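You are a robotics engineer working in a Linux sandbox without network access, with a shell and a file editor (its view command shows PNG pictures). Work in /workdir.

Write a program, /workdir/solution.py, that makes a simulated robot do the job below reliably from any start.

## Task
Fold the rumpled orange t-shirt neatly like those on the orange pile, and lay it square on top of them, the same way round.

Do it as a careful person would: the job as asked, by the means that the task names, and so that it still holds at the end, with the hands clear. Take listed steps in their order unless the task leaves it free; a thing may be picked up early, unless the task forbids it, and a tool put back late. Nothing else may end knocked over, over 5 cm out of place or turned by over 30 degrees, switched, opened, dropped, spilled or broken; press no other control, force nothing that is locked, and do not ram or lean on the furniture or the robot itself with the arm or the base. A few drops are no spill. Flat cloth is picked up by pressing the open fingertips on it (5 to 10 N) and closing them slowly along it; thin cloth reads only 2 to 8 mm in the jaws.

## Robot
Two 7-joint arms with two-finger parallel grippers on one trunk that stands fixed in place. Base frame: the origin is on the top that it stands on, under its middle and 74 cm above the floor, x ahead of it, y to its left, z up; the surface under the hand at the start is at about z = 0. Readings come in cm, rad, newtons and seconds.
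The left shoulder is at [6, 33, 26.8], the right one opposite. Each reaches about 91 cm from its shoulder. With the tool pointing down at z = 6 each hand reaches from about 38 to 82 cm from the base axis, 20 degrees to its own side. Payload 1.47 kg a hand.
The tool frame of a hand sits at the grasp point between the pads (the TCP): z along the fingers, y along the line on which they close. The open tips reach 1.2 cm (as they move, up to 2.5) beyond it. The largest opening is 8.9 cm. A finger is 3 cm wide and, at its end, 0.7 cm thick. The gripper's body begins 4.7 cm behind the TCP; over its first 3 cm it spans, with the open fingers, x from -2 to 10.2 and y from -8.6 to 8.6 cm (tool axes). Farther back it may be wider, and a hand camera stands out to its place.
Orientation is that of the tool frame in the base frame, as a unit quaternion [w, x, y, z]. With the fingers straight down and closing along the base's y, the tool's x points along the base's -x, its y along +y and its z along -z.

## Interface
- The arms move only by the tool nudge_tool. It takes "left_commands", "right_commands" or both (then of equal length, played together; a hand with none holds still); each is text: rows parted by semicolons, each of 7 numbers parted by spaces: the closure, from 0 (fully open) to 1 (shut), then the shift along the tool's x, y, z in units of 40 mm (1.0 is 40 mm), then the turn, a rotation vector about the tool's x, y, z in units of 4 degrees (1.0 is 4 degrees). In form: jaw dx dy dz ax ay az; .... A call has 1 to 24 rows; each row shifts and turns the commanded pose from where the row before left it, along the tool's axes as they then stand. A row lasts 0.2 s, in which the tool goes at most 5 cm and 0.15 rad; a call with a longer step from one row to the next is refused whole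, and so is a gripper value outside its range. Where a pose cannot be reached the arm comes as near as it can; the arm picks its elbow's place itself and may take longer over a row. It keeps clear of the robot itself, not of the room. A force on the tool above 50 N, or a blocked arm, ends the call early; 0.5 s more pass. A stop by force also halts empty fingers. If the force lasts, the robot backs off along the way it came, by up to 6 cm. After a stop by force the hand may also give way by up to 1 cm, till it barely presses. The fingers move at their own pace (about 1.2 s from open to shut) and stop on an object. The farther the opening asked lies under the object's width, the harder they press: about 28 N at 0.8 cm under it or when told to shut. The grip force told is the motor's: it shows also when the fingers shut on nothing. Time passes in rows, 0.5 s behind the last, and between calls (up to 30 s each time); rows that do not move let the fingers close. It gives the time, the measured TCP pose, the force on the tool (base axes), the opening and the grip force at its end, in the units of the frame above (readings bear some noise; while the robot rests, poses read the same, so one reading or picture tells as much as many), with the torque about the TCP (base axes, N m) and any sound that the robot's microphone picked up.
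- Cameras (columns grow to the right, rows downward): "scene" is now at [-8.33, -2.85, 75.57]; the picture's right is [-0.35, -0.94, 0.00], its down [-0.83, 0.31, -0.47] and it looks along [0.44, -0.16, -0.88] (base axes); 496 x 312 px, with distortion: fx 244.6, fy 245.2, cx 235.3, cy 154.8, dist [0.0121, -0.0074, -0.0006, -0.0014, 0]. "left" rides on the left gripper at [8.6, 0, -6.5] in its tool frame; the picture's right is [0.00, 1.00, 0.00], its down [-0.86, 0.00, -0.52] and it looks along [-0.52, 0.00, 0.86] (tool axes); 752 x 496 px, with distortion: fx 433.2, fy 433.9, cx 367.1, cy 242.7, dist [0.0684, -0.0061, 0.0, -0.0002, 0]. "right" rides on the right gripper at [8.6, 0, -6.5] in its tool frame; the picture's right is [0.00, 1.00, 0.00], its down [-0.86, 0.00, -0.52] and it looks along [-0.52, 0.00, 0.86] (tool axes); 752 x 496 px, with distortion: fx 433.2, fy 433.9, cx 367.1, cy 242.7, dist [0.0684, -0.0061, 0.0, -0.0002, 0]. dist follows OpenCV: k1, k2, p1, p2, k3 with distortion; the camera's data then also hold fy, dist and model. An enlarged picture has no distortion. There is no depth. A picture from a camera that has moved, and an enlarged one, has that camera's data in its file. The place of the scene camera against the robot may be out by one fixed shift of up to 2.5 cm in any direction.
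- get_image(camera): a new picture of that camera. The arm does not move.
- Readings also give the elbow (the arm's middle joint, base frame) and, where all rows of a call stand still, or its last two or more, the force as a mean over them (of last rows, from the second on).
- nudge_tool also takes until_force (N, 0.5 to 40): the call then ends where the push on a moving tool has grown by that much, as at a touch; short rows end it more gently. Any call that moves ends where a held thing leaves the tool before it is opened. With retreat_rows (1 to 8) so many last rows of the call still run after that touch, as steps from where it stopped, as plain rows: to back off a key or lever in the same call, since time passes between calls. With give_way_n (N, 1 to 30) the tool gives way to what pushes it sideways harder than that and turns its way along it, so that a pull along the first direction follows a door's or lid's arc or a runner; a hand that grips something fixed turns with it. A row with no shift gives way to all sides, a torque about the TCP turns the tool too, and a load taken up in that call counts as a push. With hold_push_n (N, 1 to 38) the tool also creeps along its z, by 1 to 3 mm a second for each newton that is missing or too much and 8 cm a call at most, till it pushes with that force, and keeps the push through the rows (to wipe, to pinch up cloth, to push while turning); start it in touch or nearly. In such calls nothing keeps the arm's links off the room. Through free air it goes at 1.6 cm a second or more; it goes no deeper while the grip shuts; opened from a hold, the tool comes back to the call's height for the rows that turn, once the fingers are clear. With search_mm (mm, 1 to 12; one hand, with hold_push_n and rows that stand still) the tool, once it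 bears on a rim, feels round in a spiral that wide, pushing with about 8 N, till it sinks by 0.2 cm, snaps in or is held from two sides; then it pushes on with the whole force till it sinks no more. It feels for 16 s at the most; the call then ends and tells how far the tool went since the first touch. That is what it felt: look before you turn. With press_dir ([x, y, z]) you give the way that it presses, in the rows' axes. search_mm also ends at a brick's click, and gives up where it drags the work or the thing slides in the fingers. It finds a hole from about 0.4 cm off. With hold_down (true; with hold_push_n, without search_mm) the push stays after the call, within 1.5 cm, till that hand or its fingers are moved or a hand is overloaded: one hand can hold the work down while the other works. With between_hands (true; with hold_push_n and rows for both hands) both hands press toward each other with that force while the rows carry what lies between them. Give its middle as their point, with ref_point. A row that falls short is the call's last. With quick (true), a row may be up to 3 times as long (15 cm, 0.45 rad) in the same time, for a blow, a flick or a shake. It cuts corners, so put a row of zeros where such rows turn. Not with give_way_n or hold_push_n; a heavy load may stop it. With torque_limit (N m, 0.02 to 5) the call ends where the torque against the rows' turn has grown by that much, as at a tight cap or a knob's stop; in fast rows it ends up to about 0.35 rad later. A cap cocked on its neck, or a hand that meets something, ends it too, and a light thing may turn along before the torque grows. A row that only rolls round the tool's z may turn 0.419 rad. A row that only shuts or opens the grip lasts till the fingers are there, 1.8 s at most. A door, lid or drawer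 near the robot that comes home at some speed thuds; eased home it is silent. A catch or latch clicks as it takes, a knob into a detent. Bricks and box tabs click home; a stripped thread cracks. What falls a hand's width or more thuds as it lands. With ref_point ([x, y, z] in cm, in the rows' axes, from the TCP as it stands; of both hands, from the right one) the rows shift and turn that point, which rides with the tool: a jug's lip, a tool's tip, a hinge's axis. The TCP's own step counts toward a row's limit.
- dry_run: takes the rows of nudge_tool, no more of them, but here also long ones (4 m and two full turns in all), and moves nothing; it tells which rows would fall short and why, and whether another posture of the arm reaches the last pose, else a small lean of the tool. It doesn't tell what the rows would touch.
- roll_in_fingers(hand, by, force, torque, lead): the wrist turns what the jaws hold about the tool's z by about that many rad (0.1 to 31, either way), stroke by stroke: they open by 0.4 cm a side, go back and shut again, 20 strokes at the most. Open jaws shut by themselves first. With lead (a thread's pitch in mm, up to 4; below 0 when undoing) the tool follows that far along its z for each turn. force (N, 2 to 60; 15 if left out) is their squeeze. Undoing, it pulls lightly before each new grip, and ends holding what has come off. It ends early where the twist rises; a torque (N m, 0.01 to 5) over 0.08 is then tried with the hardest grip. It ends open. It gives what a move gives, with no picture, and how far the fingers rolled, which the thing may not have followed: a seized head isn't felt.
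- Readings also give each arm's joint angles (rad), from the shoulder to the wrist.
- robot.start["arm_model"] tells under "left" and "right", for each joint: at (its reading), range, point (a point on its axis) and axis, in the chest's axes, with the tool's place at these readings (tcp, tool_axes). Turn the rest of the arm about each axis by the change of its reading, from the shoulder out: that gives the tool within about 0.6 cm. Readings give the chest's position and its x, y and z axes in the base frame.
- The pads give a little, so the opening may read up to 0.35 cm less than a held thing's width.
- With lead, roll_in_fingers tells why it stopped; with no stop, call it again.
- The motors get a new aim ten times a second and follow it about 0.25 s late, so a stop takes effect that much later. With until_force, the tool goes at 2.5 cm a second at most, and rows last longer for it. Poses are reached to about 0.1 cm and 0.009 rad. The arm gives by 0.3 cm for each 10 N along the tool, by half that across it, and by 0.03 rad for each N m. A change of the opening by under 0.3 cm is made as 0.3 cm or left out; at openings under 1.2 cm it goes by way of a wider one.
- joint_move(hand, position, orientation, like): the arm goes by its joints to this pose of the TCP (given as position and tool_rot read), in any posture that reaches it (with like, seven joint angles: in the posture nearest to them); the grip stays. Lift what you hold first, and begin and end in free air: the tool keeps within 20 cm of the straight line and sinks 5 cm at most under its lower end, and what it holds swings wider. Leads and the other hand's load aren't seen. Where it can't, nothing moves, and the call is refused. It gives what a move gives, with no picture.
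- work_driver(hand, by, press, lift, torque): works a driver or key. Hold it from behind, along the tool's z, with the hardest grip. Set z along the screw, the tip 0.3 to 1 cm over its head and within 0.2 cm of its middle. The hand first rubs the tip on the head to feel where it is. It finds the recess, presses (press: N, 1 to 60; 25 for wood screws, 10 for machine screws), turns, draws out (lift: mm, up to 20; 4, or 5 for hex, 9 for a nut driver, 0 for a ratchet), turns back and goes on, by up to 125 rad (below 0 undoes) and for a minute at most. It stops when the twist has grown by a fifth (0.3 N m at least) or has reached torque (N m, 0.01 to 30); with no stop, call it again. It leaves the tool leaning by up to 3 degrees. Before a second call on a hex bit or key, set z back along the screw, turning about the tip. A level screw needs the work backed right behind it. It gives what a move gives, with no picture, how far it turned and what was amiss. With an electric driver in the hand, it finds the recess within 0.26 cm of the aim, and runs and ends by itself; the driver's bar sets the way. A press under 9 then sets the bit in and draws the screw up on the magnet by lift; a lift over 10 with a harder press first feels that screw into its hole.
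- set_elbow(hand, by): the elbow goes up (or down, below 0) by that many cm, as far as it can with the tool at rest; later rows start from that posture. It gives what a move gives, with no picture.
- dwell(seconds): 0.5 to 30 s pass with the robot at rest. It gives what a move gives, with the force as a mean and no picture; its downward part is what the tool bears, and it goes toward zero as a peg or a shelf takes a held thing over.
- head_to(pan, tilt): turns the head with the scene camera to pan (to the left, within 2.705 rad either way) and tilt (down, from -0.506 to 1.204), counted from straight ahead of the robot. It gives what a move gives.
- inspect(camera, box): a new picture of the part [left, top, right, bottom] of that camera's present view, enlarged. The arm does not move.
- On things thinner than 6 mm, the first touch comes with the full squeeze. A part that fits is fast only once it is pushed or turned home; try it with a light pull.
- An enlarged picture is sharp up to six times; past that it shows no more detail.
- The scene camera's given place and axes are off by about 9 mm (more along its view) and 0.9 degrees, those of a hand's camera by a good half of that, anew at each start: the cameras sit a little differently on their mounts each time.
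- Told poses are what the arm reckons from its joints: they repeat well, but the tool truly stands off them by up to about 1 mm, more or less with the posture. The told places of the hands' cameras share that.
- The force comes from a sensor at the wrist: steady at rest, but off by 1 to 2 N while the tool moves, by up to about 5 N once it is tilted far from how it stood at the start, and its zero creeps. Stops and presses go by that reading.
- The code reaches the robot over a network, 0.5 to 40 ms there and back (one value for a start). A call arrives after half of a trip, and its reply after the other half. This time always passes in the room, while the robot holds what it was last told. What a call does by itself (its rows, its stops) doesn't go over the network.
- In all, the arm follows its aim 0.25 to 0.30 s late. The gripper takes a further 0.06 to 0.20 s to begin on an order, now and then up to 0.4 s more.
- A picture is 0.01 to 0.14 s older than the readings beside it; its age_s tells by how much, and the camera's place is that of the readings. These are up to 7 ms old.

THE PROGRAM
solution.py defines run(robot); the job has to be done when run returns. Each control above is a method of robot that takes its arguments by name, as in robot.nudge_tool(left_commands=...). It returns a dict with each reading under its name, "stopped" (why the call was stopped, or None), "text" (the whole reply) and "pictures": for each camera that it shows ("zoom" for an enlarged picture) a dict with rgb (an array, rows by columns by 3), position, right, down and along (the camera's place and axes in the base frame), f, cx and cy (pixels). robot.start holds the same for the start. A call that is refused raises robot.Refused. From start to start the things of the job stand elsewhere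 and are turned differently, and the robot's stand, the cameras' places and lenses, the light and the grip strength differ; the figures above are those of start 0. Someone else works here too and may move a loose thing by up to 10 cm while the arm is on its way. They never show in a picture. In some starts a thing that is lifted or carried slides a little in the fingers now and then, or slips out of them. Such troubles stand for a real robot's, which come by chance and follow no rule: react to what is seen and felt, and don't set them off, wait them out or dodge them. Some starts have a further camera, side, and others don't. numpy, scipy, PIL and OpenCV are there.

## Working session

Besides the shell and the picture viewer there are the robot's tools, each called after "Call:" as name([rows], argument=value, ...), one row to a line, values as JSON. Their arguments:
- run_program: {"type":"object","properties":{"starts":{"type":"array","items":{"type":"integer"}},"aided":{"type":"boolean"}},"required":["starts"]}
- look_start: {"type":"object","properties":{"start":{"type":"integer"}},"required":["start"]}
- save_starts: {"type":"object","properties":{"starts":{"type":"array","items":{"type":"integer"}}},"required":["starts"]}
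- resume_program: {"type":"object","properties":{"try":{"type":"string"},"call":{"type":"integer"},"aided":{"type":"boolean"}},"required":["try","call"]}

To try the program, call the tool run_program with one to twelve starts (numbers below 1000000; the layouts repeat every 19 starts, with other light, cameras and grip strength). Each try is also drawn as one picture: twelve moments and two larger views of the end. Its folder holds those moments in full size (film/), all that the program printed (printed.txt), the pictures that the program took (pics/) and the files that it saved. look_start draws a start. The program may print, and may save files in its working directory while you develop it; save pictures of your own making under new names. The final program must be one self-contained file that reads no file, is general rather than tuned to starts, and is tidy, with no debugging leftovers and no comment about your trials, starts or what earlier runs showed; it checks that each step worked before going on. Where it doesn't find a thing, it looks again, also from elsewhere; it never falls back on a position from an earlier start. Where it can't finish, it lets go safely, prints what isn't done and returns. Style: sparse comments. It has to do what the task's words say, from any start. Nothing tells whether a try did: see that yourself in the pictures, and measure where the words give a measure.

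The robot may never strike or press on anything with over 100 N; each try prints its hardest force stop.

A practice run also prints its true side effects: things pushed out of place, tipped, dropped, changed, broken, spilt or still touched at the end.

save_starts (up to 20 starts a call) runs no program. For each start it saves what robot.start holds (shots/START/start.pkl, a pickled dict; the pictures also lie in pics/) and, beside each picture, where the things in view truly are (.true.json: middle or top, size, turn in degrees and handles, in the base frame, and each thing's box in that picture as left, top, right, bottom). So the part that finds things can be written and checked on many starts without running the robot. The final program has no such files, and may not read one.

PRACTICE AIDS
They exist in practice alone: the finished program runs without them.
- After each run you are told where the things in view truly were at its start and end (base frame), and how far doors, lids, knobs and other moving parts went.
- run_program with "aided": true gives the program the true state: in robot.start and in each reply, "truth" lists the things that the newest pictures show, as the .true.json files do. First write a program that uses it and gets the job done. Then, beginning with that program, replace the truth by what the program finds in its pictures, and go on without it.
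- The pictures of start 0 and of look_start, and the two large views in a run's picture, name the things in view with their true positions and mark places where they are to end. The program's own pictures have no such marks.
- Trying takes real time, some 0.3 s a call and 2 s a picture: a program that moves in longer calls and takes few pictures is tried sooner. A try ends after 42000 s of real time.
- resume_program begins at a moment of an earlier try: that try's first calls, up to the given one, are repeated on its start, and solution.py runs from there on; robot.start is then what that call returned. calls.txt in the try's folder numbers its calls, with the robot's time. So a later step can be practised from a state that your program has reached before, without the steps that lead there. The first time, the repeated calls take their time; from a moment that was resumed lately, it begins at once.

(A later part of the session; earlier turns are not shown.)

```bash
cd /workdir; cat src/base2.py; cat src/e6.py
```

```text
import time, pickle
import numpy as np
import cv2
from scipy.spatial.transform import Rotation as Rot

HANDS = ("left", "right")
BASE = {"left": np.array([6.0, 33.0]), "right": np.array([6.0, -33.0])}
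DOWN = np.diag([-1.0, 1.0, -1.0])
SPAN = 8.88
TIP = 2.43
T0 = time.time()
np.set_printoptions(precision=1, suppress=True, linewidth=200)
LOG = open("log.txt", "w")
def log(*a): print(*a, file=LOG, flush=True)

def unit(v):
    v = np.asarray(v, float)
    return v / (np.linalg.norm(v) + 1e-9)

def heading(v):
    return float(np.degrees(np.arctan2(v[1], v[0])))

def way(deg):
    return np.array([np.cos(np.radians(deg)), np.sin(np.radians(deg))])

def across(v):
    return np.array([-v[1], v[0]])

def pose(xy, z, yaw, lean=(0, 0), gap=SPAN):
    """Place of the shut fingertips, yaw, lean of the fingers toward x and y (degrees), opening."""
    return np.array([xy[0], xy[1], z, yaw, lean[0], lean[1], gap], float)

def axes(p):
    return (Rot.from_rotvec([p[5], -p[4], 0], degrees=True) * Rot.from_euler("z", p[3], degrees=True)).as_matrix() @ DOWN

def change(p, xy=None, z=None, yaw=None, lean=None, gap=None):
    p = p.copy()
    for part, v in ((slice(0, 2), xy), (2, z), (3, yaw), (slice(4, 6), lean), (6, gap)):
        if v is not None:
            p[part] = v
    return p

def yaw_for(h, xy, close_dir, prefer=None):
    mid = heading(np.asarray(xy) - BASE[h]) + 180 if prefer is None else prefer
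    return mid + (heading(close_dir) + 90 - mid + 90) % 180 - 90

LEANS = np.arange(-60, 80, 0.25)
def in_reach(h, p):
    """The pose with its lean changed as little as the arm's reach demands."""
    d = p[:2] - BASE[h]
    r, out = np.linalg.norm(d), unit(d)
    s, c = np.sin(np.radians(LEANS)), np.cos(np.radians(LEANS))
    far, high = r - 29.3 * s - 7.6 * c, p[2] + 29.3 * c - 7.6 * s - 26.8
    miss = np.maximum(np.hypot(far, high) - 62.3, 0) + np.maximum(15.5 - far, 0)
    want = p[4:6] @ out
    best = LEANS[np.argmin(miss * 100 + np.abs(LEANS - want))]
    return change(p, lean=p[4:6] + out * (best - want))

def tip_height(p):
    """Height of the pose at which the lower fingertip meets the table."""
    R = axes(p)
    back = TIP - np.interp(p[6], [0, 2.7, 4.5, 6.5, 8.88], [2.43, 2.5, 2.36, 2.0, 1.22])
    return back * R[2, 2] + abs(R[2, 1]) * (p[6] / 2 + 0.6) + abs(R[2, 0]) * 1.0

class Bot:
    def __init__(self, robot):
        self.r = robot
        self.s = dict(robot.start)
        self.aim = {}
        for h in HANDS:
            w = self.width(h)
            self.aim[h] = self.measured(h, SPAN if w > 8 else 0 if w < 2.2 else w)
    def take(self, out):
        self.s.update(out)
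        return out
    def pos(self, h): return np.array(self.s[h + "_position"], float)
    def rot(self, h):
        q = self.s[h + "_tool_rot"]
        return Rot.from_quat([q[1], q[2], q[3], q[0]]).as_matrix()
    def force(self, h): return np.array(self.s[h + "_wrist_force"], float)
    def width(self, h): return self.s[h + "_gripper_width"]
    def measured(self, h, gap, near=None):
        R = self.rot(h)
        p = self.pos(h) + TIP * R[:, 2]
        lean = unit(R[:2, 2]) * np.degrees(np.arccos(np.clip(-R[2, 2], -1, 1)))
        S = Rot.from_rotvec([lean[1], -lean[0], 0], degrees=True).as_matrix().T @ R
        yaw = heading(-S[:2, 0])
        if near is None:
            near = heading(p[:2] - BASE[h]) + 180 + np.degrees(self.s[h + "_joint angles"][6]) * (1 if h == "left" else -1)
        return pose(p, p[2], near + (yaw - near + 180) % 360 - 180, lean, gap)
    def rows(self, h, poses):
        p, R = self.pos(h), self.rot(h)
        out = []
        for q in poses:
            S = axes(q)
            t = q[:3] - TIP * S[:, 2]
            d = R.T @ (t - p) / 4.0
            a = Rot.from_matrix(R.T @ S).as_rotvec(degrees=True) / 4.0
            out.append(" ".join("%.4f" % v for v in (np.clip(1 - q[6] / SPAN, 0, 1), *d, *a)))
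            p, R = t, S
        return "; ".join(out)
    def plan(self, goals, step, turn):
        """Rows from the present poses through the goals, each leg evenly stepped."""
        cur = {h: self.aim[h] for h in goals}
        paths = {h: [] for h in goals}
        t = np.linspace(0, 1, 13)
        for i in range(max(len(v) for v in goals.values())):
            nxt = {h: in_reach(h, v[min(i, len(v) - 1)]) for h, v in goals.items()}
            fine, cost = {}, np.zeros(12)
            for h in goals:
                fine[h] = np.array([cur[h]] + [in_reach(h, cur[h] + (nxt[h] - cur[h]) * k) for k in t[1:]])
                R = Rot.from_matrix([axes(p) for p in fine[h]])
                tcp = fine[h][:, :3] - R.apply([0, 0, TIP])
                cost = np.max([cost, np.linalg.norm(np.diff(tcp, axis=0), axis=1) / step, (R[:-1].inv() * R[1:]).magnitude() / turn], axis=0)
            total = np.r_[0, np.cumsum(cost + 1e-4)]
            at = np.linspace(0, total[-1], int(np.ceil(total[-1])) + 1)[1:]
            for h in goals:
                paths[h] += list(np.stack([np.interp(at, total, col) for col in fine[h].T], 1))
            cur = nxt
        return paths
    def go(self, step=4.6, kw={}, **goals):
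        goals = {h: (v if isinstance(v, list) else [v]) for h, v in goals.items()}
        quick = step > 4.8
        paths = self.plan(goals, step, 0.3 if quick else 0.138)
        while True:
            n = len(next(iter(paths.values())))
            size = -(-n // -(-n // 24))
            out = self.take(self.r.nudge_tool(**{h + "_commands": self.rows(h, v[:size]) for h, v in paths.items()}, **kw, **({"quick": True} if quick else {})))
            for h, v in paths.items():
                last = v[size - 1]
                self.aim[h] = self.measured(h, last[6], last[3])
                if np.abs(self.aim[h] - last)[:6].max() > 2 and not out["stopped"] and not kw:
                    log("  short:", h, last, self.aim[h], [l for l in out["text"].split("\n") if "short" in l])
            if out["stopped"]:
                log("  stopped:", out["stopped"])
            if out["stopped"] or size == n:
                return out
            rest = {h: v[size:] for h, v in paths.items()}
            paths = self.plan(rest, 14 if quick else 4.95, 0.43 if quick else 0.148)
    def look(self, h, name=None):
        out = self.take(self.r.get_image(camera=h))
        pic = out["pictures"][h]
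        if name:
            pickle.dump({"pic": pic, "truth": out.get("truth"), "state": {k: v for k, v in self.s.items() if k not in ("pictures", "truth")}}, open(f"{name}.pkl", "wb"))
        return pic
    def thing(self, name):
        return max((t for t in self.s.get("truth") or [] if t["name"] == name), key=lambda t: t["centre"][2], default=None)
    def shirt(self): return self.thing("orange t-shirt")
    def show(self, tag=""):
        s = self.s
        log(tag, "t=%.1f" % s["t"], "real=%.0f" % (time.time() - T0), *[f"{h[0]}: {self.aim[h][:6]} F{s[h+'_wrist_force']} w{s[h+'_gripper_width']}" for h in HANDS])
        t = self.shirt()
        if t: log("     hem", t["own_corners"][:2], "sleeves", t["own_corners"][2:], "neck", t["neck"], "open", t["lies_open"], "top", t["top_z"])

def pinch(b, spots, press=0.05, tag="pinch"):
    spots = {h: in_reach(h, p) for h, p in spots.items()}
    b.go(step=10, **{h: [change(p, z=max(12, min(b.aim[h][2], 20))), change(p, z=5), change(p, z=5)] for h, p in spots.items()})
    paths = {}
    for h, p in spots.items():
        on = lambda g, up: change(p, z=tip_height(change(p, gap=g)) + up, gap=g)
        paths[h] = [on(p[6], 1.6), on(p[6], press + 0.45), on(p[6], press + 0.1)] + [on(g, press) for g in np.linspace(p[6], 0, 6)[1:]] + [on(0, press)]
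    b.go(**paths)
    b.show(tag)

def above(b, tag):
    goals = {"left": pose([44, 20], 44, 150, (14, -14)), "right": pose([46, -18], 48, 180, (18, 0))}
    b.go(step=10, **{h: [change(b.aim[h], z=max(b.aim[h][2], 12)), g, g] for h, g in goals.items()})
    b.look("right", tag + "_r"); b.look("left", tag + "_l")
    b.show(tag)

def opening(p, gap=4, slide=(0, 0)):
    return [change(p, gap=gap / 2), change(p, gap=gap), change(p, gap=gap), change(p, xy=p[:2] + slide, z=p[2] + 1, gap=gap), change(p, xy=p[:2] + slide, z=p[2] + 5, gap=gap)]

def keypoints(b):
    t = b.shirt()
    return np.array(t["own_corners"])[:, :2], np.array(t["neck"][:2]), np.array(t["centre"][:2])

def pair_pinch(b, A, B, mid, tag, inset=1.0, depth=0.3):
    """left takes A, right takes B, closing across the chord"""
    along = unit(A - B); n = across(along); n = n * np.sign(n @ (mid - (A + B) / 2))
    spots = {}
    for h, P, s in (("left", A, -1), ("right", B, 1)):
        xy = P + along * s * inset + n * depth
        spots[h] = pose(xy, 0, yaw_for(h, xy, n, heading(xy - BASE[h]) + (180 if h == 'left' else 140)), gap=4.5)
    pinch(b, spots, tag=tag)
    return n

def corner_pinch(b, A, B, mid, tag, depth=0.3):
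    spots = {}
    for h, P in (("left", A), ("right", B)):
        out = unit(P - mid); xy = P - out * depth
        spots[h] = pose(xy, 0, yaw_for(h, xy, out), gap=4.5)
    pinch(b, spots, tag=tag)

def place_pair(b, mid, z, width, tilt, lean=(0, 0)):
    d = way(90 + tilt)
    return {h: pose(np.array(mid) + s * d * width / 2, z, yaw_for(h, np.array(mid) + s * d * width / 2, across(d)), lean, 0) for h, s in (("left", 1), ("right", -1))}

def spread_lay(b, guess, end_right, tilt, tag, edge=True, E=62.5):
    w = np.linalg.norm(b.aim["left"][:2] - b.aim["right"][:2])
    up = place_pair(b, [42, -12], 46, max(w - 2, min(guess - 6, w + 15)), 0)
    for h in HANDS: up[h][3] = yaw_for(h, up[h][:2], [1, 0], b.aim[h][3] * 0.7 + 0.3 * (heading(up[h][:2] - BASE[h]) + 180))
    b.go(step=7, **{h: [change(b.aim[h], z=14), up[h], up[h]] for h in HANDS})
    b.show(tag + " up")
    b.go(kw={"until_force": 3}, step=2, **{h: change(up[h], xy=up[h][:2] + [0, s * 7]) for h, s in (("left", 1), ("right", -1))})
    b.show(tag + " taut")
    for h in HANDS: b.look(h, tag + "_held_" + h)
    w = np.linalg.norm(b.aim["left"][:2] - b.aim["right"][:2]) - 1.5
    log("width", w + 1.5)
    d = way(90 + tilt); n = way(tilt)
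    end = np.array(end_right) + d * w / 2
    def at(mid, z, tl, lean):
        q = place_pair(b, mid, z, w, tl, lean)
        return {h: change(q[h], yaw=up[h][3] + tl) for h in HANDS}
    if edge:
        legs = [at([E - 2, end[1] + 3], 42, 0, (20, 0)), at([E + 2, end[1] + 5], 9, 0, (25, 0)), at(end + n * 12, 4, tilt, n * 20), at(end, 1.0, tilt, n * 20)]
    else:
        legs = [at([E - 2, end[1] + 3], 44, 0, (20, 0)), at([E - 2, end[1] + 5], 34, 0, (25, 0)), at(end + n * 12, 9, tilt, n * 20), at(end, 1.0, tilt, n * 20)]
    b.go(step=6.5, **{h: [l[h] for l in legs] + opening(in_reach(h, legs[-1][h]), slide=-n * 1.5) for h in HANDS})
    above(b, tag)

def frame(b):
    C, neck, c = keypoints(b)
    hem = C[:2].mean(0); up = unit(neck - hem)
    side = across(up); side = side * np.sign(side[0])
    return hem, up, side, np.linalg.norm(neck - hem)

def side_points(b, far):
    C, neck, c = keypoints(b)
    i = int(C[1, 0] + C[3, 0] > C[0, 0] + C[2, 0]) if far else int(C[1, 0] + C[3, 0] <= C[0, 0] + C[2, 0])
    return C[2 + i] + unit(C[2 + i] - c) * 1.0, C[i], c

def fold_side(b, F, far, tag, high, lean):
    hem, up, side, L = F
    s = side if far else -side
    S, H, c = side_points(b, far)
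    A, B = (S, H) if S[1] > H[1] else (H, S)
    pair_pinch(b, A, B, c, tag + " pinch")
    paths = {}
    for h in HANDS:
        p = b.aim[h]; d = (p[:2] - hem) @ s - 9.2
        foot = p[:2] - s * d
        paths[h] = [change(p, xy=foot + s * d * np.cos(a), z=0.5 + high * d * np.sin(a) + 1.0 * a / np.pi, lean=s * lean * a / np.pi) for a in np.linspace(0, np.pi, 9)[1:]]
        paths[h] += opening(in_reach(h, paths[h][-1]), slide=-s * 1.5)
    b.go(step=6, **paths)
    above(b, tag)

def slide(b, F, shift, turn, tag):
    hem, up, side, L = F
    pts = {"left": hem + up * (L - 7), "right": hem + up * 8}
    if up[1] < 0: pts = {"left": pts["right"], "right": pts["left"]}
    spots = {h: in_reach(h, pose(p, 0, yaw_for(h, p, side, 110), gap=SPAN)) for h, p in pts.items()}
    b.go(step=10, **{h: [change(p, z=14), change(p, z=2), change(p, z=2)] for h, p in spots.items()})
    b.go(step=1, kw={"hold_push_n": 4}, **{h: [change(p, z=tip_height(p) + 1.2)] * 8 for h, p in spots.items()})
    b.show(tag + " pressed")
    c = hem + up * L / 2
    R = np.array([way(turn), across(way(turn))]).T
    b.go(step=2.5, **{h: [change(b.aim[h], xy=c + shift + R @ (b.aim[h][:2] - c), yaw=b.aim[h][3] + turn)] for h in HANDS})
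    b.show(tag + " slid")
    above(b, tag)

def run(robot):
    b = Bot(robot)
    C, neck, c = keypoints(b)
    V = {(31.0, 2.2): 0, (33.4, -6.4): 1, (41.5, -6.3): 2, (34.1, -6.3): 3, (32.9, 2.6): 4, (34.6, 3.3): 5}[tuple(c)]
    log("variant", V)
    b.go(step=10, left=pose([40, 28], 40, 150, (10, -10)), right=pose([42, -14], 44, 180, (18, 0)))
    b.look("right", "s0_r"); b.look("left", "s0_l")
    pile = b.thing("folded orange t-shirt")
    out = unit(neck - c); xy = neck - out * 0.5
    p = pose(xy, 0, yaw_for("right", xy, out), gap=4.5)
    pinch(b, {"right": p})
    a = change(b.aim["right"], yaw=180)
    top = change(a, xy=[42, -33], z=45)
    end = change(a, xy=[38, 10], z=0.8, lean=(0, -20))
    b.go(step=7, right=[change(b.aim["right"], z=25), top, top, top, change(a, xy=[41, -25], z=30), change(a, xy=[39, 2], z=6, lean=(0, -15)), end] + opening(end, slide=(0, 1.5)), left=pose([36, 40], 42, 150, (10, 0)))
    above(b, "l1")
    C, neck, c = keypoints(b)
    if V in (0, 1, 2, 3):
        S, H, c = side_points(b, True)
        (corner_pinch if V % 2 else pair_pinch)(b, S, H, c, "p2")
        spread_lay(b, 34, [24, -30], 18, "l2", edge=V < 2)
    else:
        i = 2
        A, B = sorted(C[i:i + 2], key=lambda p: -(p[0] + p[1]))
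        corner_pinch(b, A + unit(A - c), B + unit(B - c), c, "p2")
        spread_lay(b, 44, [24, -30], 0, "l2", edge=V == 4)
    if V < 4:
        S, H, c = side_points(b, False)
    else:
        C, neck, c = keypoints(b)
        i = int(C[1, 1] + C[3, 1] > C[0, 1] + C[2, 1])
        S, H = C[2 + i] + unit(C[2 + i] - c), C[i]
    if V >= 4 or b.shirt()["lies_open"] < 0.85:
        if V >= 4:
            pinch(b, {"left": pose(S, 0, yaw_for("left", S, [0, 1], 150), gap=4.5), "right": pose(H, 0, yaw_for("right", H, [0, 1], 190), gap=4.5)}, tag="p3")
        else:
            pair_pinch(b, S, H, c, "p3")
        spread_lay(b, 34, [24, -30], 18, "l3", edge=V % 2 == 0)
    if b.shirt()["lies_open"] < 0.7:
        return
    F = frame(b)
    high, lean = (0.8, 25) if V % 2 == 0 else (0.55, 35)
    fold_side(b, F, False, "f1", high, lean)
    if V in (0, 3):
        slide(b, F, np.array([-4.0, 0]), 0, "sl")
        F = (F[0] + [-4.0, 0],) + F[1:]
    fold_side(b, F, True, "f2", high, lean)
    hem, up, side, L = F
    if V in (1, 2):
        slide(b, F, np.array([-2.0, 0]), 12, "sl")
        hem, up, side, L = frame(b)
    spots = {}
    for h, s in (("left", 1), ("right", -1)):
        xy = hem + side * s * 7.3 + up * 0.0
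        spots[h] = pose(xy, 0, yaw_for(h, xy, up, 180) + s * 20, -side * s * 12, gap=4.5)
    pinch(b, spots, press=0.3, tag="hem pinch")
    paths = {}
    d = (L - 0.5) / 2
    for h, s in (("left", 1), ("right", -1)):
        p = b.aim[h]; foot = p[:2] + up * d
        paths[h] = [change(p, xy=foot - up * d * np.cos(t), z=0.5 + 0.75 * d * np.sin(t) + 2.2 * t / np.pi, lean=-side * s * 12 - up * 25 * t / np.pi) for t in np.linspace(0, np.pi, 13)[1:]]
        paths[h] += opening(in_reach(h, paths[h][-1]), slide=up * 1.5)
    b.go(step=6, **paths)
    above(b, "f3")
    top, fold = hem + up * (L + 0.5), hem + up * (L / 2 - 1.5)
    n = way(pile["yaw"] - 90); ctr = np.array(pile["centre"][:2])
    rot = (heading(n) - heading(up) + 180) % 360 - 180
    by_collar = V in (2, 3)
    holds = {"left": -7.0, "right": 7.0} if V in (2, 4) else {"left": 0.0}
    lean, gap = ((30, 7), (48, 6), (25, 6), (35, 6), (25, 6), (10, 6))[V]
    inward, edge, lay = (-up, top, -n) if by_collar else (up, fold, n)
    spots = {}
    for h, s in holds.items():
        xy = edge + side * s + inward * (2.5 if V == 1 else 1.3)
        spots[h] = pose(xy, 0, yaw_for(h, xy, up, 180) + s * 2, -side * s * 1.7 + inward * lean, gap=gap)
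    goals = {h: change(p, xy=p[:2] + ([-3, 10] if h == "left" else [4, -8]), z=25) for h, p in spots.items()}
    goals.setdefault("right", pose([35, -45], 35, 180))
    b.go(step=10, **goals)
    if V == 1:
        p = spots["left"]; z = tip_height(p) + 0.05
        back = change(p, xy=p[:2] - inward * 3.5)
        b.go(step=10, left=[change(back, z=12), change(back, z=6), change(back, z=6)])
        b.go(step=1.5, left=[change(back, z=z), change(p, z=z)] + [change(p, gap=g, z=tip_height(change(p, gap=g)) + 0.05) for g in (4.8, 3.6, 2.4, 1.2, 0, 0)])
        b.show("scooped")
    else:
        pinch(b, spots, press=0.05, tag="top pinch")
    for h in holds: b.look(h, "top_" + h)
    def turned(v, a): return way(heading(v) + a)
    def at(h, u, z, lean):
        s2 = turned(side, rot)
        return pose(ctr + lay * u + s2 * holds[h], z, spots[h][3] + rot, -lay * lean - s2 * holds[h] * 1.7, 0)
    def half(h):
        s2 = turned(side, rot / 2)
        return pose((edge + inward * 9 + ctr - lay * 11) / 2 + [5, 0] + s2 * holds[h], 32, spots[h][3] + rot / 2, -s2 * holds[h] * 1.7, 0)
    b.go(step=6, **{h: [change(b.aim[h], xy=b.aim[h][:2] + inward * 7, z=15, lean=-side * s * 1.7), change(b.aim[h], xy=b.aim[h][:2] + inward * 12, z=30, lean=-side * s * 1.7), half(h), at(h, -12, 31, -12), at(h, -12, 31, -12)] for h, s in holds.items()})
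    b.show("carried")
    for h in holds: b.look(h, "car_" + h)
    last = 0 if by_collar else min(lean, 30)
    b.go(step=4, **{h: [at(h, -11, 26, -12), at(h, -2, 18, 0), at(h, 7, 10, last), at(h, 10, 7.3 + last / 30, last)] + opening(in_reach(h, at(h, 10, 7.3 + last / 30, last)), gap=5, slide=lay * 2.5) for h in holds})
    b.show("laid")
    g = pose(ctr + [8, 0], 30, 180, (25, 0))
    b.go(step=10, right=[change(b.aim["right"], z=max(20, b.aim["right"][2])), pose([40, -15], 35, 180)], left=change(b.aim["left"], z=20))
    b.go(step=10, left=[g, g])
    b.look("left", "end_l"); b.show("end"); log(b.s.get("truth"))
```

```bash
cd /workdir; cat sim/cloth.py; cat sim/draw.py; cat sim/t1.py
```

```text
import numpy as np, cv2
from scipy.spatial import Delaunay
from jit import Arena

HALF = [(0, 0, 'o'), (15.9, 0, 's'), (15.9, 26.0, 's'), (19.6, 24.3, 'o'), (25.0, 32.5, 's'), (5.3, 41.2, 'o'), (3.4, 39.3, 'o'), (0, 38.6, 'o')]
def mesh(h=1.6):
    B, seam = [], []
    for (x0, y0, k), (x1, y1, _), kp in zip(HALF, HALF[1:], ['o'] + [p[2] for p in HALF]):
        n = max(1, round(np.hypot(x1 - x0, y1 - y0) / h))
        for i in range(n): B.append((x0 + (x1 - x0) * i / n, y0 + (y1 - y0) * i / n)); seam.append(k == 's' or (i == 0 and kp == 's'))
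    B.append(HALF[-1][:2]); seam.append(False)
    B = np.array(B + [(-x, y) for x, y in B[-2:0:-1]]); seam = np.array(seam + seam[-2:0:-1])
    poly = B.astype(np.float32); dist = lambda p: cv2.pointPolygonTest(poly, (float(p[0]), float(p[1])), True)
    I = [(x + (j % 2) * h / 2, y) for j, y in enumerate(np.arange(h * .866, 42, h * .866)) for x in np.arange(-20, 20) * h]
    P = np.vstack([B, [p for p in I if dist(p) > 0.55 * h]])
    for it in range(6):
        T = Delaunay(P).simplices; T = T[[dist(P[t].mean(0)) > 0.1 for t in T]]
        if it < 5:
            S, C = np.zeros_like(P), np.zeros(len(P))
            for a in range(3): np.add.at(S, T[:, a], P[T].mean(1)); np.add.at(C, T[:, a], 1)
            P[len(B):] = (S / C[:, None])[len(B):]
    seam = np.r_[seam, np.zeros(len(P) - len(B), bool)]
    twin = np.arange(len(P)); twin[~seam] = len(P) + np.arange((~seam).sum())
    uv = np.vstack([P, P[~seam]]); side = np.r_[np.where(seam, 0, 1), -np.ones((~seam).sum())]
    return uv, side, np.vstack([T, twin[T][:, ::-1]]), len(T)

UV, SIDE, TRI, NFRONT = mesh()
_e = {}
for t in TRI:
    for k in range(3): _e.setdefault(tuple(sorted((t[k], t[(k + 1) % 3]))), []).append(t[(k + 2) % 3])
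EDGE = np.array(list(_e)); _r = np.random.default_rng(0); EDGE = EDGE[_r.permutation(len(EDGE))]
HINGE = np.array([(*w, *e) for e, w in _e.items() if len(w) == 2]); HINGE = HINGE[_r.permutation(len(HINGE))]
N, NT, NE, NH = len(UV), len(TRI), len(EDGE), len(HINGE)
KEY = [int(np.argmin(np.linalg.norm(UV - p, axis=1))) for p in ((-15.9, 0), (15.9, 0), (-25, 32.5), (25, 32.5), (0, 38.6))]

A = Arena(); MC = 90000
for n in ('X', 'XP', 'V', 'F', 'R', 'PL'): A.new(n, 'v', N)
A.new('PH', 'i', N); A.new('PK', 'f', N); A.new('FR', 'v', 2, 4); A.new('DF', 'v', 2, 4); A.new('PF', 'v', 2)
A.new('E', 'i', NE, 2)[:] = EDGE; A.new('L0', 'f', NE)[:] = np.linalg.norm(UV[EDGE[:, 0]] - UV[EDGE[:, 1]], axis=1)
A.new('T', 'i', NT, 4)[:, :3] = TRI; A.new('H', 'i', NH, 4)[:] = HINGE
A.new('HK', 'f', NH)[:] = np.where(SIDE[HINGE[:, 0]] * SIDE[HINGE[:, 1]] < 0, 0.6, 1.0)
A.R[:, :2] = UV; A.R[:, 2] = SIDE * 2.0
A.new('RT', 'v', NT)[:] = A.R[TRI].mean(1); A.new('RE', 'v', NE)[:] = A.R[EDGE].mean(1)
A.new('CI', 'i', MC, 4); A.new('CW', 'v', MC); A.new('CN', 'v', MC); A.new('CH', 'f', MC); A.new('NC', 'i', 8)
A.new('MID', 'v', NE); A.new('EXT', 'v', NE); A.new('SM', 'v', NE); A.new('SX', 'v', NE); A.new('CELL', 'i', NE); A.new('ORD', 'i', NE); A.new('ST', 'i', 400000)
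A.new('MK', 'i', 1 << 17, 2); A.new('MN', 'v', 1 << 17)
A.new('PAR', 'f', 16); A.new('BOX', 'v', 4); A.new('CYL', 'v', 4)
A.const.update(N=N, NT=NT, NE=NE, NH=NH, MC=MC, DT=0.001, TH=0.26, MARGIN=0.3, CS=2.3, G=(0, 0, -981., 0), EZ=(0, 0, 1., 0), EX=(1., 0, 0, 0), EY=(0, 1., 0, 0), EW=(0, 0, 0, 1.), XYZ=(1., 1., 1., 0), XY=(1., 1., 0, 0),
               BEND=0, MUT=1, MUC=2, EDGEX=3, DAMP=4)
A.NC[1] = 5

@A.macro
def GRID():
    for c in range(nc + 2): ST[c] = 0
    for i in range(m):
        q = (MID[i] - lo) / CS
        c = int(q.x) + nx * int(q.y) + nxy * int(q.z)
        CELL[i] = c; ST[c + 2] += 1
    for c in range(nc): ST[c + 2] += ST[c + 1]
    for i in range(m):
        c = CELL[i] + 1; j = ST[c]; ST[c] = j + 1
        ORD[j] = i; SM[j] = MID[i]; SX[j] = EXT[i]

@A.macro
def RECALL():
    slot = ((key * 40503) ^ ((key * 9973) >> 13)) & 131071
    while MK[slot, 1] >= stamp - 1 and MK[slot, 0] != key: slot = (slot + 1) & 131071
    if MK[slot, 0] == key and MK[slot, 1] >= stamp - 1 and abs(dot(MN[slot], n)) > 0.5: n = n * sign(dot(MN[slot], n))
    else: n = n * sign(d)
    MK[slot, 0] = key; MK[slot, 1] = stamp; MN[slot] = n

@A.jit
def detect():
    stamp = NC[1] + 1; NC[1] = stamp; k = 0
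    lo = X[0]; hi = X[0]
    for i in range(N): lo = min(lo, X[i]); hi = max(hi, X[i])
    lo = lo - XYZ * (CS * 1.01); q = (hi - lo) / CS
    nx = int(q.x) + 2; nxy = nx * (int(q.y) + 2); nc = nxy * (int(q.z) + 2)
    if nc > 390000 or nc < 0: return
    for i in range(NT):
        a = X[T[i, 0]]; b = X[T[i, 1]]; p = X[T[i, 2]]
        u = min(min(a, b), p); v = max(max(a, b), p); MID[i] = (u + v) * 0.5; EXT[i] = (v - u) * 0.5 + (TH + MARGIN)
    m = NT
    GRID()
    for i in range(N):
        p = X[i]; q = (p - lo) / CS; c0 = int(q.x) + nx * int(q.y) + nxy * int(q.z)
        for dz in range(-1, 2):
            for dy in range(-1, 2):
                c = c0 + dz * nxy + dy * nx
                for j in range(ST[c - 1], ST[c + 2]):
                    if anygt(abs(SM[j] - p), SX[j]): continue
                    t = ORD[j]
                    if sq(RT[t] - R[i]) < 3.6: continue
                    ia = T[t, 0]; ib = T[t, 1]; ic = T[t, 2]
                    if ia == i or ib == i or ic == i: continue
                    a = X[ia]; u = X[ib] - a; v = X[ic] - a; w = p - a
                    n = cross(u, v); nn = 1.0 / (sq(n) + 1e-6)
                    s = dot(cross(w, v), n) * nn; r = dot(cross(u, w), n) * nn
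                    low = min(min(s, r), 1.0 - s - r)
                    if low < -0.3: continue
                    n = n * sqrt(nn); d = dot(w, n)
                    if abs(d) > TH + MARGIN: continue
                    key = i * 8192 + t
                    RECALL()
                    if low < -0.1 or k >= MC: continue
                    CI[k, 0] = i; CI[k, 1] = ia; CI[k, 2] = ib; CI[k, 3] = ic
                    CW[k] = EX - EY * (1.0 - s - r) - EZ * s - EW * r; CN[k] = n
                    CH[k] = min(TH, 0.3 * sqrt(sq(R[i] - R[ia] * (1.0 - s - r) - R[ib] * s - R[ic] * r))); k += 1
    NC[2] = k
    for i in range(NE):
        a = X[E[i, 0]]; b = X[E[i, 1]]; MID[i] = (a + b) * 0.5; EXT[i] = abs(a - b) * 0.5 + (TH + MARGIN) * 0.4
    m = NE
    GRID()
    for f in range(NE):
        i = ORD[f]; c0 = CELL[i]; p = SM[f]; q = SX[f]; ia = E[i, 0]; ib = E[i, 1]; a = X[ia]; u = X[ib] - a; uu = sq(u)
        for dz in range(5):
            c = c0 + nxy + (dz - 3) * nx
            if dz < 2: c = c0 + dz * nx
            j0 = ST[c - 1]
            if dz == 0: j0 = f + 1
            for j in range(j0, ST[c + 2]):
                if anygt(abs(SM[j] - p), SX[j] + q): continue
                t = ORD[j]
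                if sq(RE[t] - RE[i]) < 3.6: continue
                ic = E[t, 0]; ie = E[t, 1]
                b = X[ic]; v = X[ie] - b; w = a - b; n = cross(u, v); nn = sq(n)
                if nn < 0.25: continue
                nn = 1.0 / nn
                s = dot(cross(v, w), n) * nn; r = dot(cross(u, w), n) * nn
                low = max(abs(s - 0.5), abs(r - 0.5))
                if low > 0.68: continue
                n = n * sqrt(nn); d = dot(w, n)
                if abs(d) > TH + MARGIN: continue
                if ic == ia or ic == ib or ie == ia or ie == ib: continue
                key = (1 << 28) + i * 8192 + t
                if t < i: key = (1 << 28) + t * 8192 + i; n = -n
                RECALL()
                if t < i: n = -n
                if low > 0.54 or k >= MC: continue
                CI[k, 0] = ia; CI[k, 1] = ib; CI[k, 2] = ic; CI[k, 3] = ie
                CW[k] = EX * (1.0 - s) + EY * s - EZ * (1.0 - r) - EW * r; CN[k] = n
                CH[k] = min(TH * 0.9, 0.3 * sqrt(sq(R[ia] * (1.0 - s) + R[ib] * s - R[ic] * (1.0 - r) - R[ie] * r))); k += 1
    NC[0] = k

@A.macro
def EDGEFIX():
    ia = E[e, 0]; ib = E[e, 1]; a = X[ia]; b = X[ib]; u = b - a
    r = L0[e] * rsqrt(sq(u) + 1e-6)
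    u = u * (0.5 - 0.5 * (min(r, max(r * 0.93, 1.0)) * 0.97 + r * 0.03))
    X[ia] = a + u; X[ib] = b - u

@A.macro
def RUB():
    w = p - XP[i]; w = w - n * dot(w, n)
    p = p + n * d - w * min(1.0, PAR[MUT] * d * rsqrt(sq(w) + 1e-12))

@A.jit
def steps():
    for i in range(N): F[i] = G
    for e in range(NH):
        ia = H[e, 0]; ib = H[e, 1]; ic = H[e, 2]; ie = H[e, 3]
        a = X[ia] - X[ic]; b = X[ib] - X[ic]; u = X[ie] - X[ic]
        n = cross(u, a); m = cross(b, u); rn = rsqrt(sq(n) + 0.3); rm = rsqrt(sq(m) + 0.3); uu = sq(u); ru = rsqrt(uu + 1e-4)
        s = sqrt(max(0.5 - 0.5 * dot(n, m) * rsqrt(sq(n) * sq(m) + 1e-6), 0.0)) * sign(dot(cross(n, m), u)) * (PAR[BEND] * 0.577) * HK[e] * uu * ru
        n = n * (rn * rn * s); m = m * (rm * rm * s); s = dot(a, u) * ru * ru; r = dot(b, u) * ru * ru
        w = n * s + m * r
        F[ia] += n; F[ib] += m; F[ie] -= w; F[ic] += w - n - m
    for sub in range(2):
        for i in range(N):
            p = X[i]; XP[i] = p; X[i] = p + (V[i] * PAR[DAMP] + F[i] * DT) * DT
        for j in range(2):
            for e in range(4): FR[j, e] += DF[j, e]
        for i in range(N):
            j = PH[i] - 1
            if j < 0: continue
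            a = PL[i]; u = (FR[j, 3] + FR[j, 0] * a.x + FR[j, 1] * a.y + FR[j, 2] * a.z - X[i]) * PK[i]
            X[i] += u; PF[j] -= u
        for e in range(NE): EDGEFIX()
        for j in range(NE):
            e = NE - 1 - j
            EDGEFIX()
        for k in range(NC[0]):
            ia = CI[k, 0]; ib = CI[k, 1]; ic = CI[k, 2]; ie = CI[k, 3]; m = CW[k]; n = CN[k]
            u = X[ia] * m.x + X[ib] * m.y + X[ic] * m.z + X[ie] * m.w
            d = CH[k] - dot(u, n)
            if d <= 0.0: continue
            w = u - XP[ia] * m.x - XP[ib] * m.y - XP[ic] * m.z - XP[ie] * m.w
            w = w - n * dot(w, n)
            u = (n * d - w * min(1.0, PAR[MUC] * d * rsqrt(sq(w) + 1e-12))) / sq(m)
            X[ia] += u * m.x; X[ib] += u * m.y; X[ic] += u * m.z; X[ie] += u * m.w
        for i in range(N):
            p = X[i]
            if p.z < 0.12:
                u = max((p - EX * (PAR[EDGEX] - 1.2) + EZ * 1.2), EY * 0.0) * (EX + EZ)
                r = sqrt(sq(u)); d = 1.32 - r
                if d > 0.0 and r > 0.01:
                    n = u / r
                    RUB()
            if p.z < 6.4:
                a = p - BOX[0]; u = EX * dot(a, BOX[1]) + EY * dot(a, BOX[2]) + EZ * a.z
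                b = max(abs(u) - BOX[3], EY * 0.0); r = sqrt(sq(b)); d = 1.12 - r
                if d > 0.0 and r > 0.01:
                    b = b * sign(u) / r; n = BOX[1] * b.x + BOX[2] * b.y + EZ * b.z
                    RUB()
            if p.x < 13.0:
                for j in range(3):
                    u = (p - CYL[j]) * XY; r = sqrt(sq(u)); d = CYL[j].z - r
                    if d > 0.0 and r > 0.01: p = p + u * (min(d, 0.1) / r)
            X[i] = p; u = (p - XP[i]) / DT
            V[i] = u * min(1.0, 150.0 * rsqrt(sq(u) + 1e-6))
    for e in range(NE):
        ia = E[e, 0]; ib = E[e, 1]; u = (V[ib] - V[ia]) * 0.02
        V[ia] += u; V[ib] -= u

def setup(edge=62.5, pile=(200, 0, 90), c=1.0, mut=0.6, muc=0.45, damp=2.5):
    A.PAR[:5] = [4 * 981 * c ** 3 / 2.2, mut, muc, edge, 1 - damp * 1e-3]
    a = np.radians(pile[2]); A.BOX[:, :3] = [[pile[0], pile[1], 0], [np.cos(a), np.sin(a), 0], [-np.sin(a), np.cos(a), 0], [8.45, 10.45, 5.2]]
    A.CYL[:3, :3] = [[6, 33, 5.5], [6, -33, 5.5], [0, 0, 5]]
def lay_flat(xy, deg, face=1):
    a = np.radians(deg); u = UV * [face, 1]
    A.X[:, :2] = u @ [[np.cos(a), np.sin(a)], [-np.sin(a), np.cos(a)]] + xy; A.X[:, 2] = 0.3 + SIDE * face * 0.15; A.V[:] = 0; A.PH[:] = 0; A.NC[1] += 3
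def advance(frames=None):
    """4 ms; frames: (2,4,3) rows = tool axes and origin at the end of it"""
    A.DF[:, :, :3] = 0 if frames is None else (frames - A.FR[:, :, :3]) / 4
    detect(); steps(); steps()
def crossings():
    """number of edge/triangle intersections (a measure of tunnelling)"""
    from scipy.spatial import cKDTree
    X = A.X[:, :3].astype(float); m = cKDTree(X[EDGE].mean(1)).sparse_distance_matrix(cKDTree(X[TRI].mean(1)), 1.7, output_type='ndarray')
    e, t = EDGE[m['i']], TRI[m['j']]; ok = (e[:, :, None] != t[:, None, :]).all((1, 2)); e, t = e[ok], t[ok]
    o, d, a = X[e[:, 0]], X[e[:, 1]] - X[e[:, 0]], X[t[:, 0]]; u, v = X[t[:, 1]] - a, X[t[:, 2]] - a
    p = np.cross(d, v); det = (u * p).sum(1) + 1e-12; s = ((o - a) * p).sum(1) / det; q = np.cross(o - a, u); r = (d * q).sum(1) / det; k = (v * q).sum(1) / det
    return int(((s > 0) & (r > 0) & (s + r < 1) & (k > 0) & (k < 1)).sum())

# ---- rasteriser
MV, MT, PW, PHH = 30000, 50000, 752, 496
A.new('RV', 'v', MV); A.new('RA', 'v', MV); A.new('RB', 'v', MV); A.new('RI', 'i', MT, 4); A.new('ZB', 'f', PW * PHH); A.new('OA', 'v', PW * PHH); A.new('OB', 'v', PW * PHH); A.const.update(PW=PW, PHH=PHH)
@A.jit
def raster():
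    for i in range(PW * PHH): ZB[i] = 0.0
    for t in range(NC[3]):
        ia = RI[t, 0]; ib = RI[t, 1]; ic = RI[t, 2]; a = RV[ia]; b = RV[ib]; c = RV[ic]
        lo = min(min(a, b), c); hi = max(max(a, b), c)
        if lo.z <= 0.0: continue
        lo = max(lo, EX * 0.0); hi = min(hi + 1.0, EX * PW + EY * PHH)
        u = b - a; v = c - a; det = u.x * v.y - u.y * v.x
        if abs(det) < 1e-6: continue
        det = 1.0 / det; gx = ((EY - EX) * v.y - (EZ - EX) * u.y) * det; gy = ((EZ - EX) * u.x - (EY - EX) * v.x) * det; zs = EX * a.z + EY * b.z + EZ * c.z
        for y in range(int(lo.y), int(hi.y)):
            row = EX + gy * (float(y) - a.y) - gx * a.x
            for x in range(int(lo.x), int(hi.x)):
                w = row + gx * float(x)
                if anygt(EX * 0.0 - 1e-4, w): continue
                z = dot(w, zs); i = y * PW + x
                if z <= ZB[i]: continue
                ZB[i] = z; w = w * zs / z
                OA[i] = RA[ia] * w.x + RA[ib] * w.y + RA[ic] * w.z; OB[i] = (RB[ia] * w.x + RB[ib] * w.y + RB[ic] * w.z) * XYZ + EW * float(RI[t, 3])
import numpy as np, cv2
import cloth as C
A = C.A
TEX = np.zeros((420, 520), np.float32)
cv2.circle(TEX, (260, 272), 30, 1, -1); cv2.putText(TEX, '5K', (240, 282), 0, 1.0, -1, 4)
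for k in range(7):
    if k != 3: TEX[312:335, 205 + k * 16:218 + k * 16] = 1
GRAIN = cv2.GaussianBlur(np.random.default_rng(1).normal(size=TEX.shape).astype(np.float32), (0, 0), 2) * 0.25
GRAIN[16:19] -= 0.15
ORANGE = np.array([205, 105, 45], np.float32)
def quadgrid(o, u, v, n, m):
    P = np.array(o) + np.linspace(0, 1, n + 1)[:, None, None] * np.array(u) + np.linspace(0, 1, m + 1)[None, :, None] * np.array(v)
    i = (np.arange(n)[:, None] * (m + 1) + np.arange(m)).ravel()
    return P.reshape(-1, 3), np.vstack([np.stack([i, i + 1, i + m + 1], 1), np.stack([i + 1, i + m + 2, i + m + 1], 1)])
BOXT = np.array([[0,1,3],[0,3,2],[4,5,7],[4,7,6],[0,1,5],[0,5,4],[2,3,7],[2,7,6],[0,2,6],[0,6,4],[1,3,7],[1,7,5]])
SG = np.array([[x, y, z] for x in (-1, 1) for y in (-1, 1) for z in (-1, 1)], float)
def box(c, half, R=np.eye(3)): return np.array(c) + (SG * half) @ R.T, BOXT
from scipy.spatial import ConvexHull
_k = np.arange(40); _z = 1 - (2 * _k + 1) / 40; BALL = np.stack([np.sqrt(1 - _z**2) * np.cos(_k * 2.4), np.sqrt(1 - _z**2) * np.sin(_k * 2.4), _z], 1); BALLT = ConvexHull(BALL).simplices
def ball(s): return s[:3] + BALL * s[3] * 1.04, BALLT
def render(cam, things, X=None, rng=None, light=1.0):
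    """things: (points, triangles, rgb or ('print', uv))"""
    X = A.X[:, :3] if X is None else X
    n = np.cross(X[C.TRI[:, 1]] - X[C.TRI[:, 0]], X[C.TRI[:, 2]] - X[C.TRI[:, 0]]); vn = np.zeros_like(X)
    for k in range(3): np.add.at(vn, C.TRI[:, k], n)
    vn /= np.linalg.norm(vn, axis=1)[:, None] + 1e-9
    P, T, a, b = [X], [np.c_[C.TRI, np.where(np.arange(C.NT) < C.NFRONT, 1, 2)]], [np.c_[C.UV, 0.62 + 0.38 * np.abs(vn @ [0.3, 0.2, 0.93])]], [X]; k = len(X)
    for p, t, col in things:
        tex = isinstance(col[0], str); P.append(p); T.append(np.c_[t + k, np.full(len(t), int(tex))]); k += len(p)
        a.append(np.c_[col[1], np.ones(len(p))] if tex else np.tile(col, (len(p), 1))); b.append(p)
    P, T = np.vstack(P), np.vstack(T)
    q = (P - cam['position']) @ np.array([cam['right'], cam['down'], cam['along']]).T
    iz = np.where(q[:, 2] > 1.0, 1 / np.maximum(q[:, 2], 1.0), -1)
    A.RV[:k, :3] = np.stack([q[:, 0] * iz * cam['f'] + cam['cx'], q[:, 1] * iz * cam.get('fy', cam['f']) + cam['cy'], iz], 1)
    A.RA[:k, :3] = np.vstack(a); A.RB[:k, :3] = np.vstack(b); A.RI[:len(T)] = T; A.NC[3] = len(T); C.raster()
    oa, ob, zb = A.OA.reshape(496, 752, 4), A.OB.reshape(496, 752, 4), A.ZB.reshape(496, 752)
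    im = oa[..., :3].copy(); kind = np.where(zb > 0, ob[..., 3], 0); im[zb <= 0] = 120; m = kind > 0
    u, v = np.clip((oa[m, 0] * 10 + 260).astype(int), 0, 519), np.clip((oa[m, 1] * 10).astype(int), 0, 419)
    t = (TEX[v, u] * (kind[m] == 1))[:, None]
    im[m] = np.where(t > 0, 225, np.where(t < 0, [60, 50, 90], ORANGE * (1 + GRAIN[v, u])[:, None])) * oa[m, 2:3]
    depth = np.minimum(1 / np.maximum(zb, 1e-3), 200); ao = 1
    for s, g in ((2, 0.9), (7, 0.25)):
        near = np.clip(depth - cv2.GaussianBlur(np.maximum(depth, cv2.blur(depth, (3, 3)) - 2), (0, 0), s), 0, None)
        ao = ao * (1 - g * np.minimum(near, 0.45) * (near < 3))
    im = cv2.GaussianBlur(im * (ao * light)[..., None], (0, 0), 0.9)
    if rng is not None: im += rng.standard_normal((496, 752, 1), np.float32) * 2
    return np.clip(im, 0, 255).astype(np.uint8)
def camera(pos, target, up=(1, 0, 0), f=433):
    al = np.subtract(target, pos, dtype=float); al /= np.linalg.norm(al); r = np.cross(al, up); r /= np.linalg.norm(r)
    return dict(position=np.array(pos, float), along=al, right=r, down=np.cross(al, r), f=f, cx=376, cy=248)
def table(E=62.5, left=50): return [(*quadgrid((E - 70, -120, 0), (70, 0, 0), (0, 120 + left, 0), 14, 30), (150, 153, 152)), (*quadgrid((-200, -250, -74), (500, 0, 0), (0, 500, 0), 16, 16), (135, 130, 120))]
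import time, numpy as np, cv2, cloth as C, draw as D, sys
sys.path.insert(0,'..'); import pk
A=C.A; print(C.N,C.NT,C.NE,C.NH)
C.setup(); C.lay_flat([55,-8],90,1)
ims=[]
def shot(side=False):
    cam=D.camera((40,50,45),(42,-10,25),(0,0,1),520) if side else D.camera((36,-8,110),(36,-8,0),f=770)
    ims.append(D.render(cam,D.table())[:,100:650,::-1]); print('cross',C.crossings(),'contacts',A.NC[[0,2]],'vmax',np.abs(A.V).max().round(1),'top',A.X[:,2].max().round(1),A.X[C.KEY,:3].round(1).tolist(),'%.1f'%(time.time()-t0))
t0=time.time()
for i in range(250): C.advance()
shot()
fr=np.zeros((2,4,3)); fr[:,:3]=np.eye(3)
def grab(j,p,r=1.7):
    fr[j,3]=p; A.FR[:,:,:3]=fr; m=np.linalg.norm(A.X[:,:2]-p[:2],axis=1)<r; A.PH[m]=j+1; A.PL[m,:3]=A.X[m,:3]-p; A.PK[m]=0.8
def move(goals,T):
    a=fr[:,3].copy(); n=int(T/0.004)
    for i in range(n):
        for j,g in goals.items(): fr[j,3]=a[j]+(np.array(g)-a[j])*(i+1)/n
        A.PF[:]=0; C.advance(fr)
grab(0,A.X[C.KEY[4],:3].copy()); move({0:(42,-33,45)},2); move({},0.6); shot(True); move({0:(39,2,6)},1.6); move({0:(38,10,1)},0.4); A.PH[:]=0; move({},0.6); shot()
C.lay_flat([55,-8],90,1); move({},0.3)
grab(0,A.X[C.KEY[3],:3].copy()); grab(1,A.X[C.KEY[0],:3].copy()); move({0:(42,14,46),1:(42,-38,46)},2); move({},0.6); print(A.PF[:,:3]/4*6e-5*1e4); shot(True)
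move({0:(62,14,42),1:(62,-37,42)},0.7); move({0:(64,16,9),1:(64,-35,9)},1.1); move({0:(12,17,1),1:(24,-32,1)},1.7); A.PH[:]=0; move({},0.6); shot()
C.lay_flat([55,-8],90,1); move({},0.3)
grab(0,A.X[C.KEY[3],:3].copy()); grab(1,A.X[C.KEY[2],:3].copy()); move({0:(42,14,46),1:(42,-35,46)},2); move({},0.6)
move({0:(62,14,42),1:(62,-35,42)},0.7); move({0:(64,16,9),1:(64,-32,9)},1.1); move({0:(24,16,1),1:(24,-32,1)},1.5); A.PH[:]=0; move({},0.6); shot()
pk.grid(ims,3)
```

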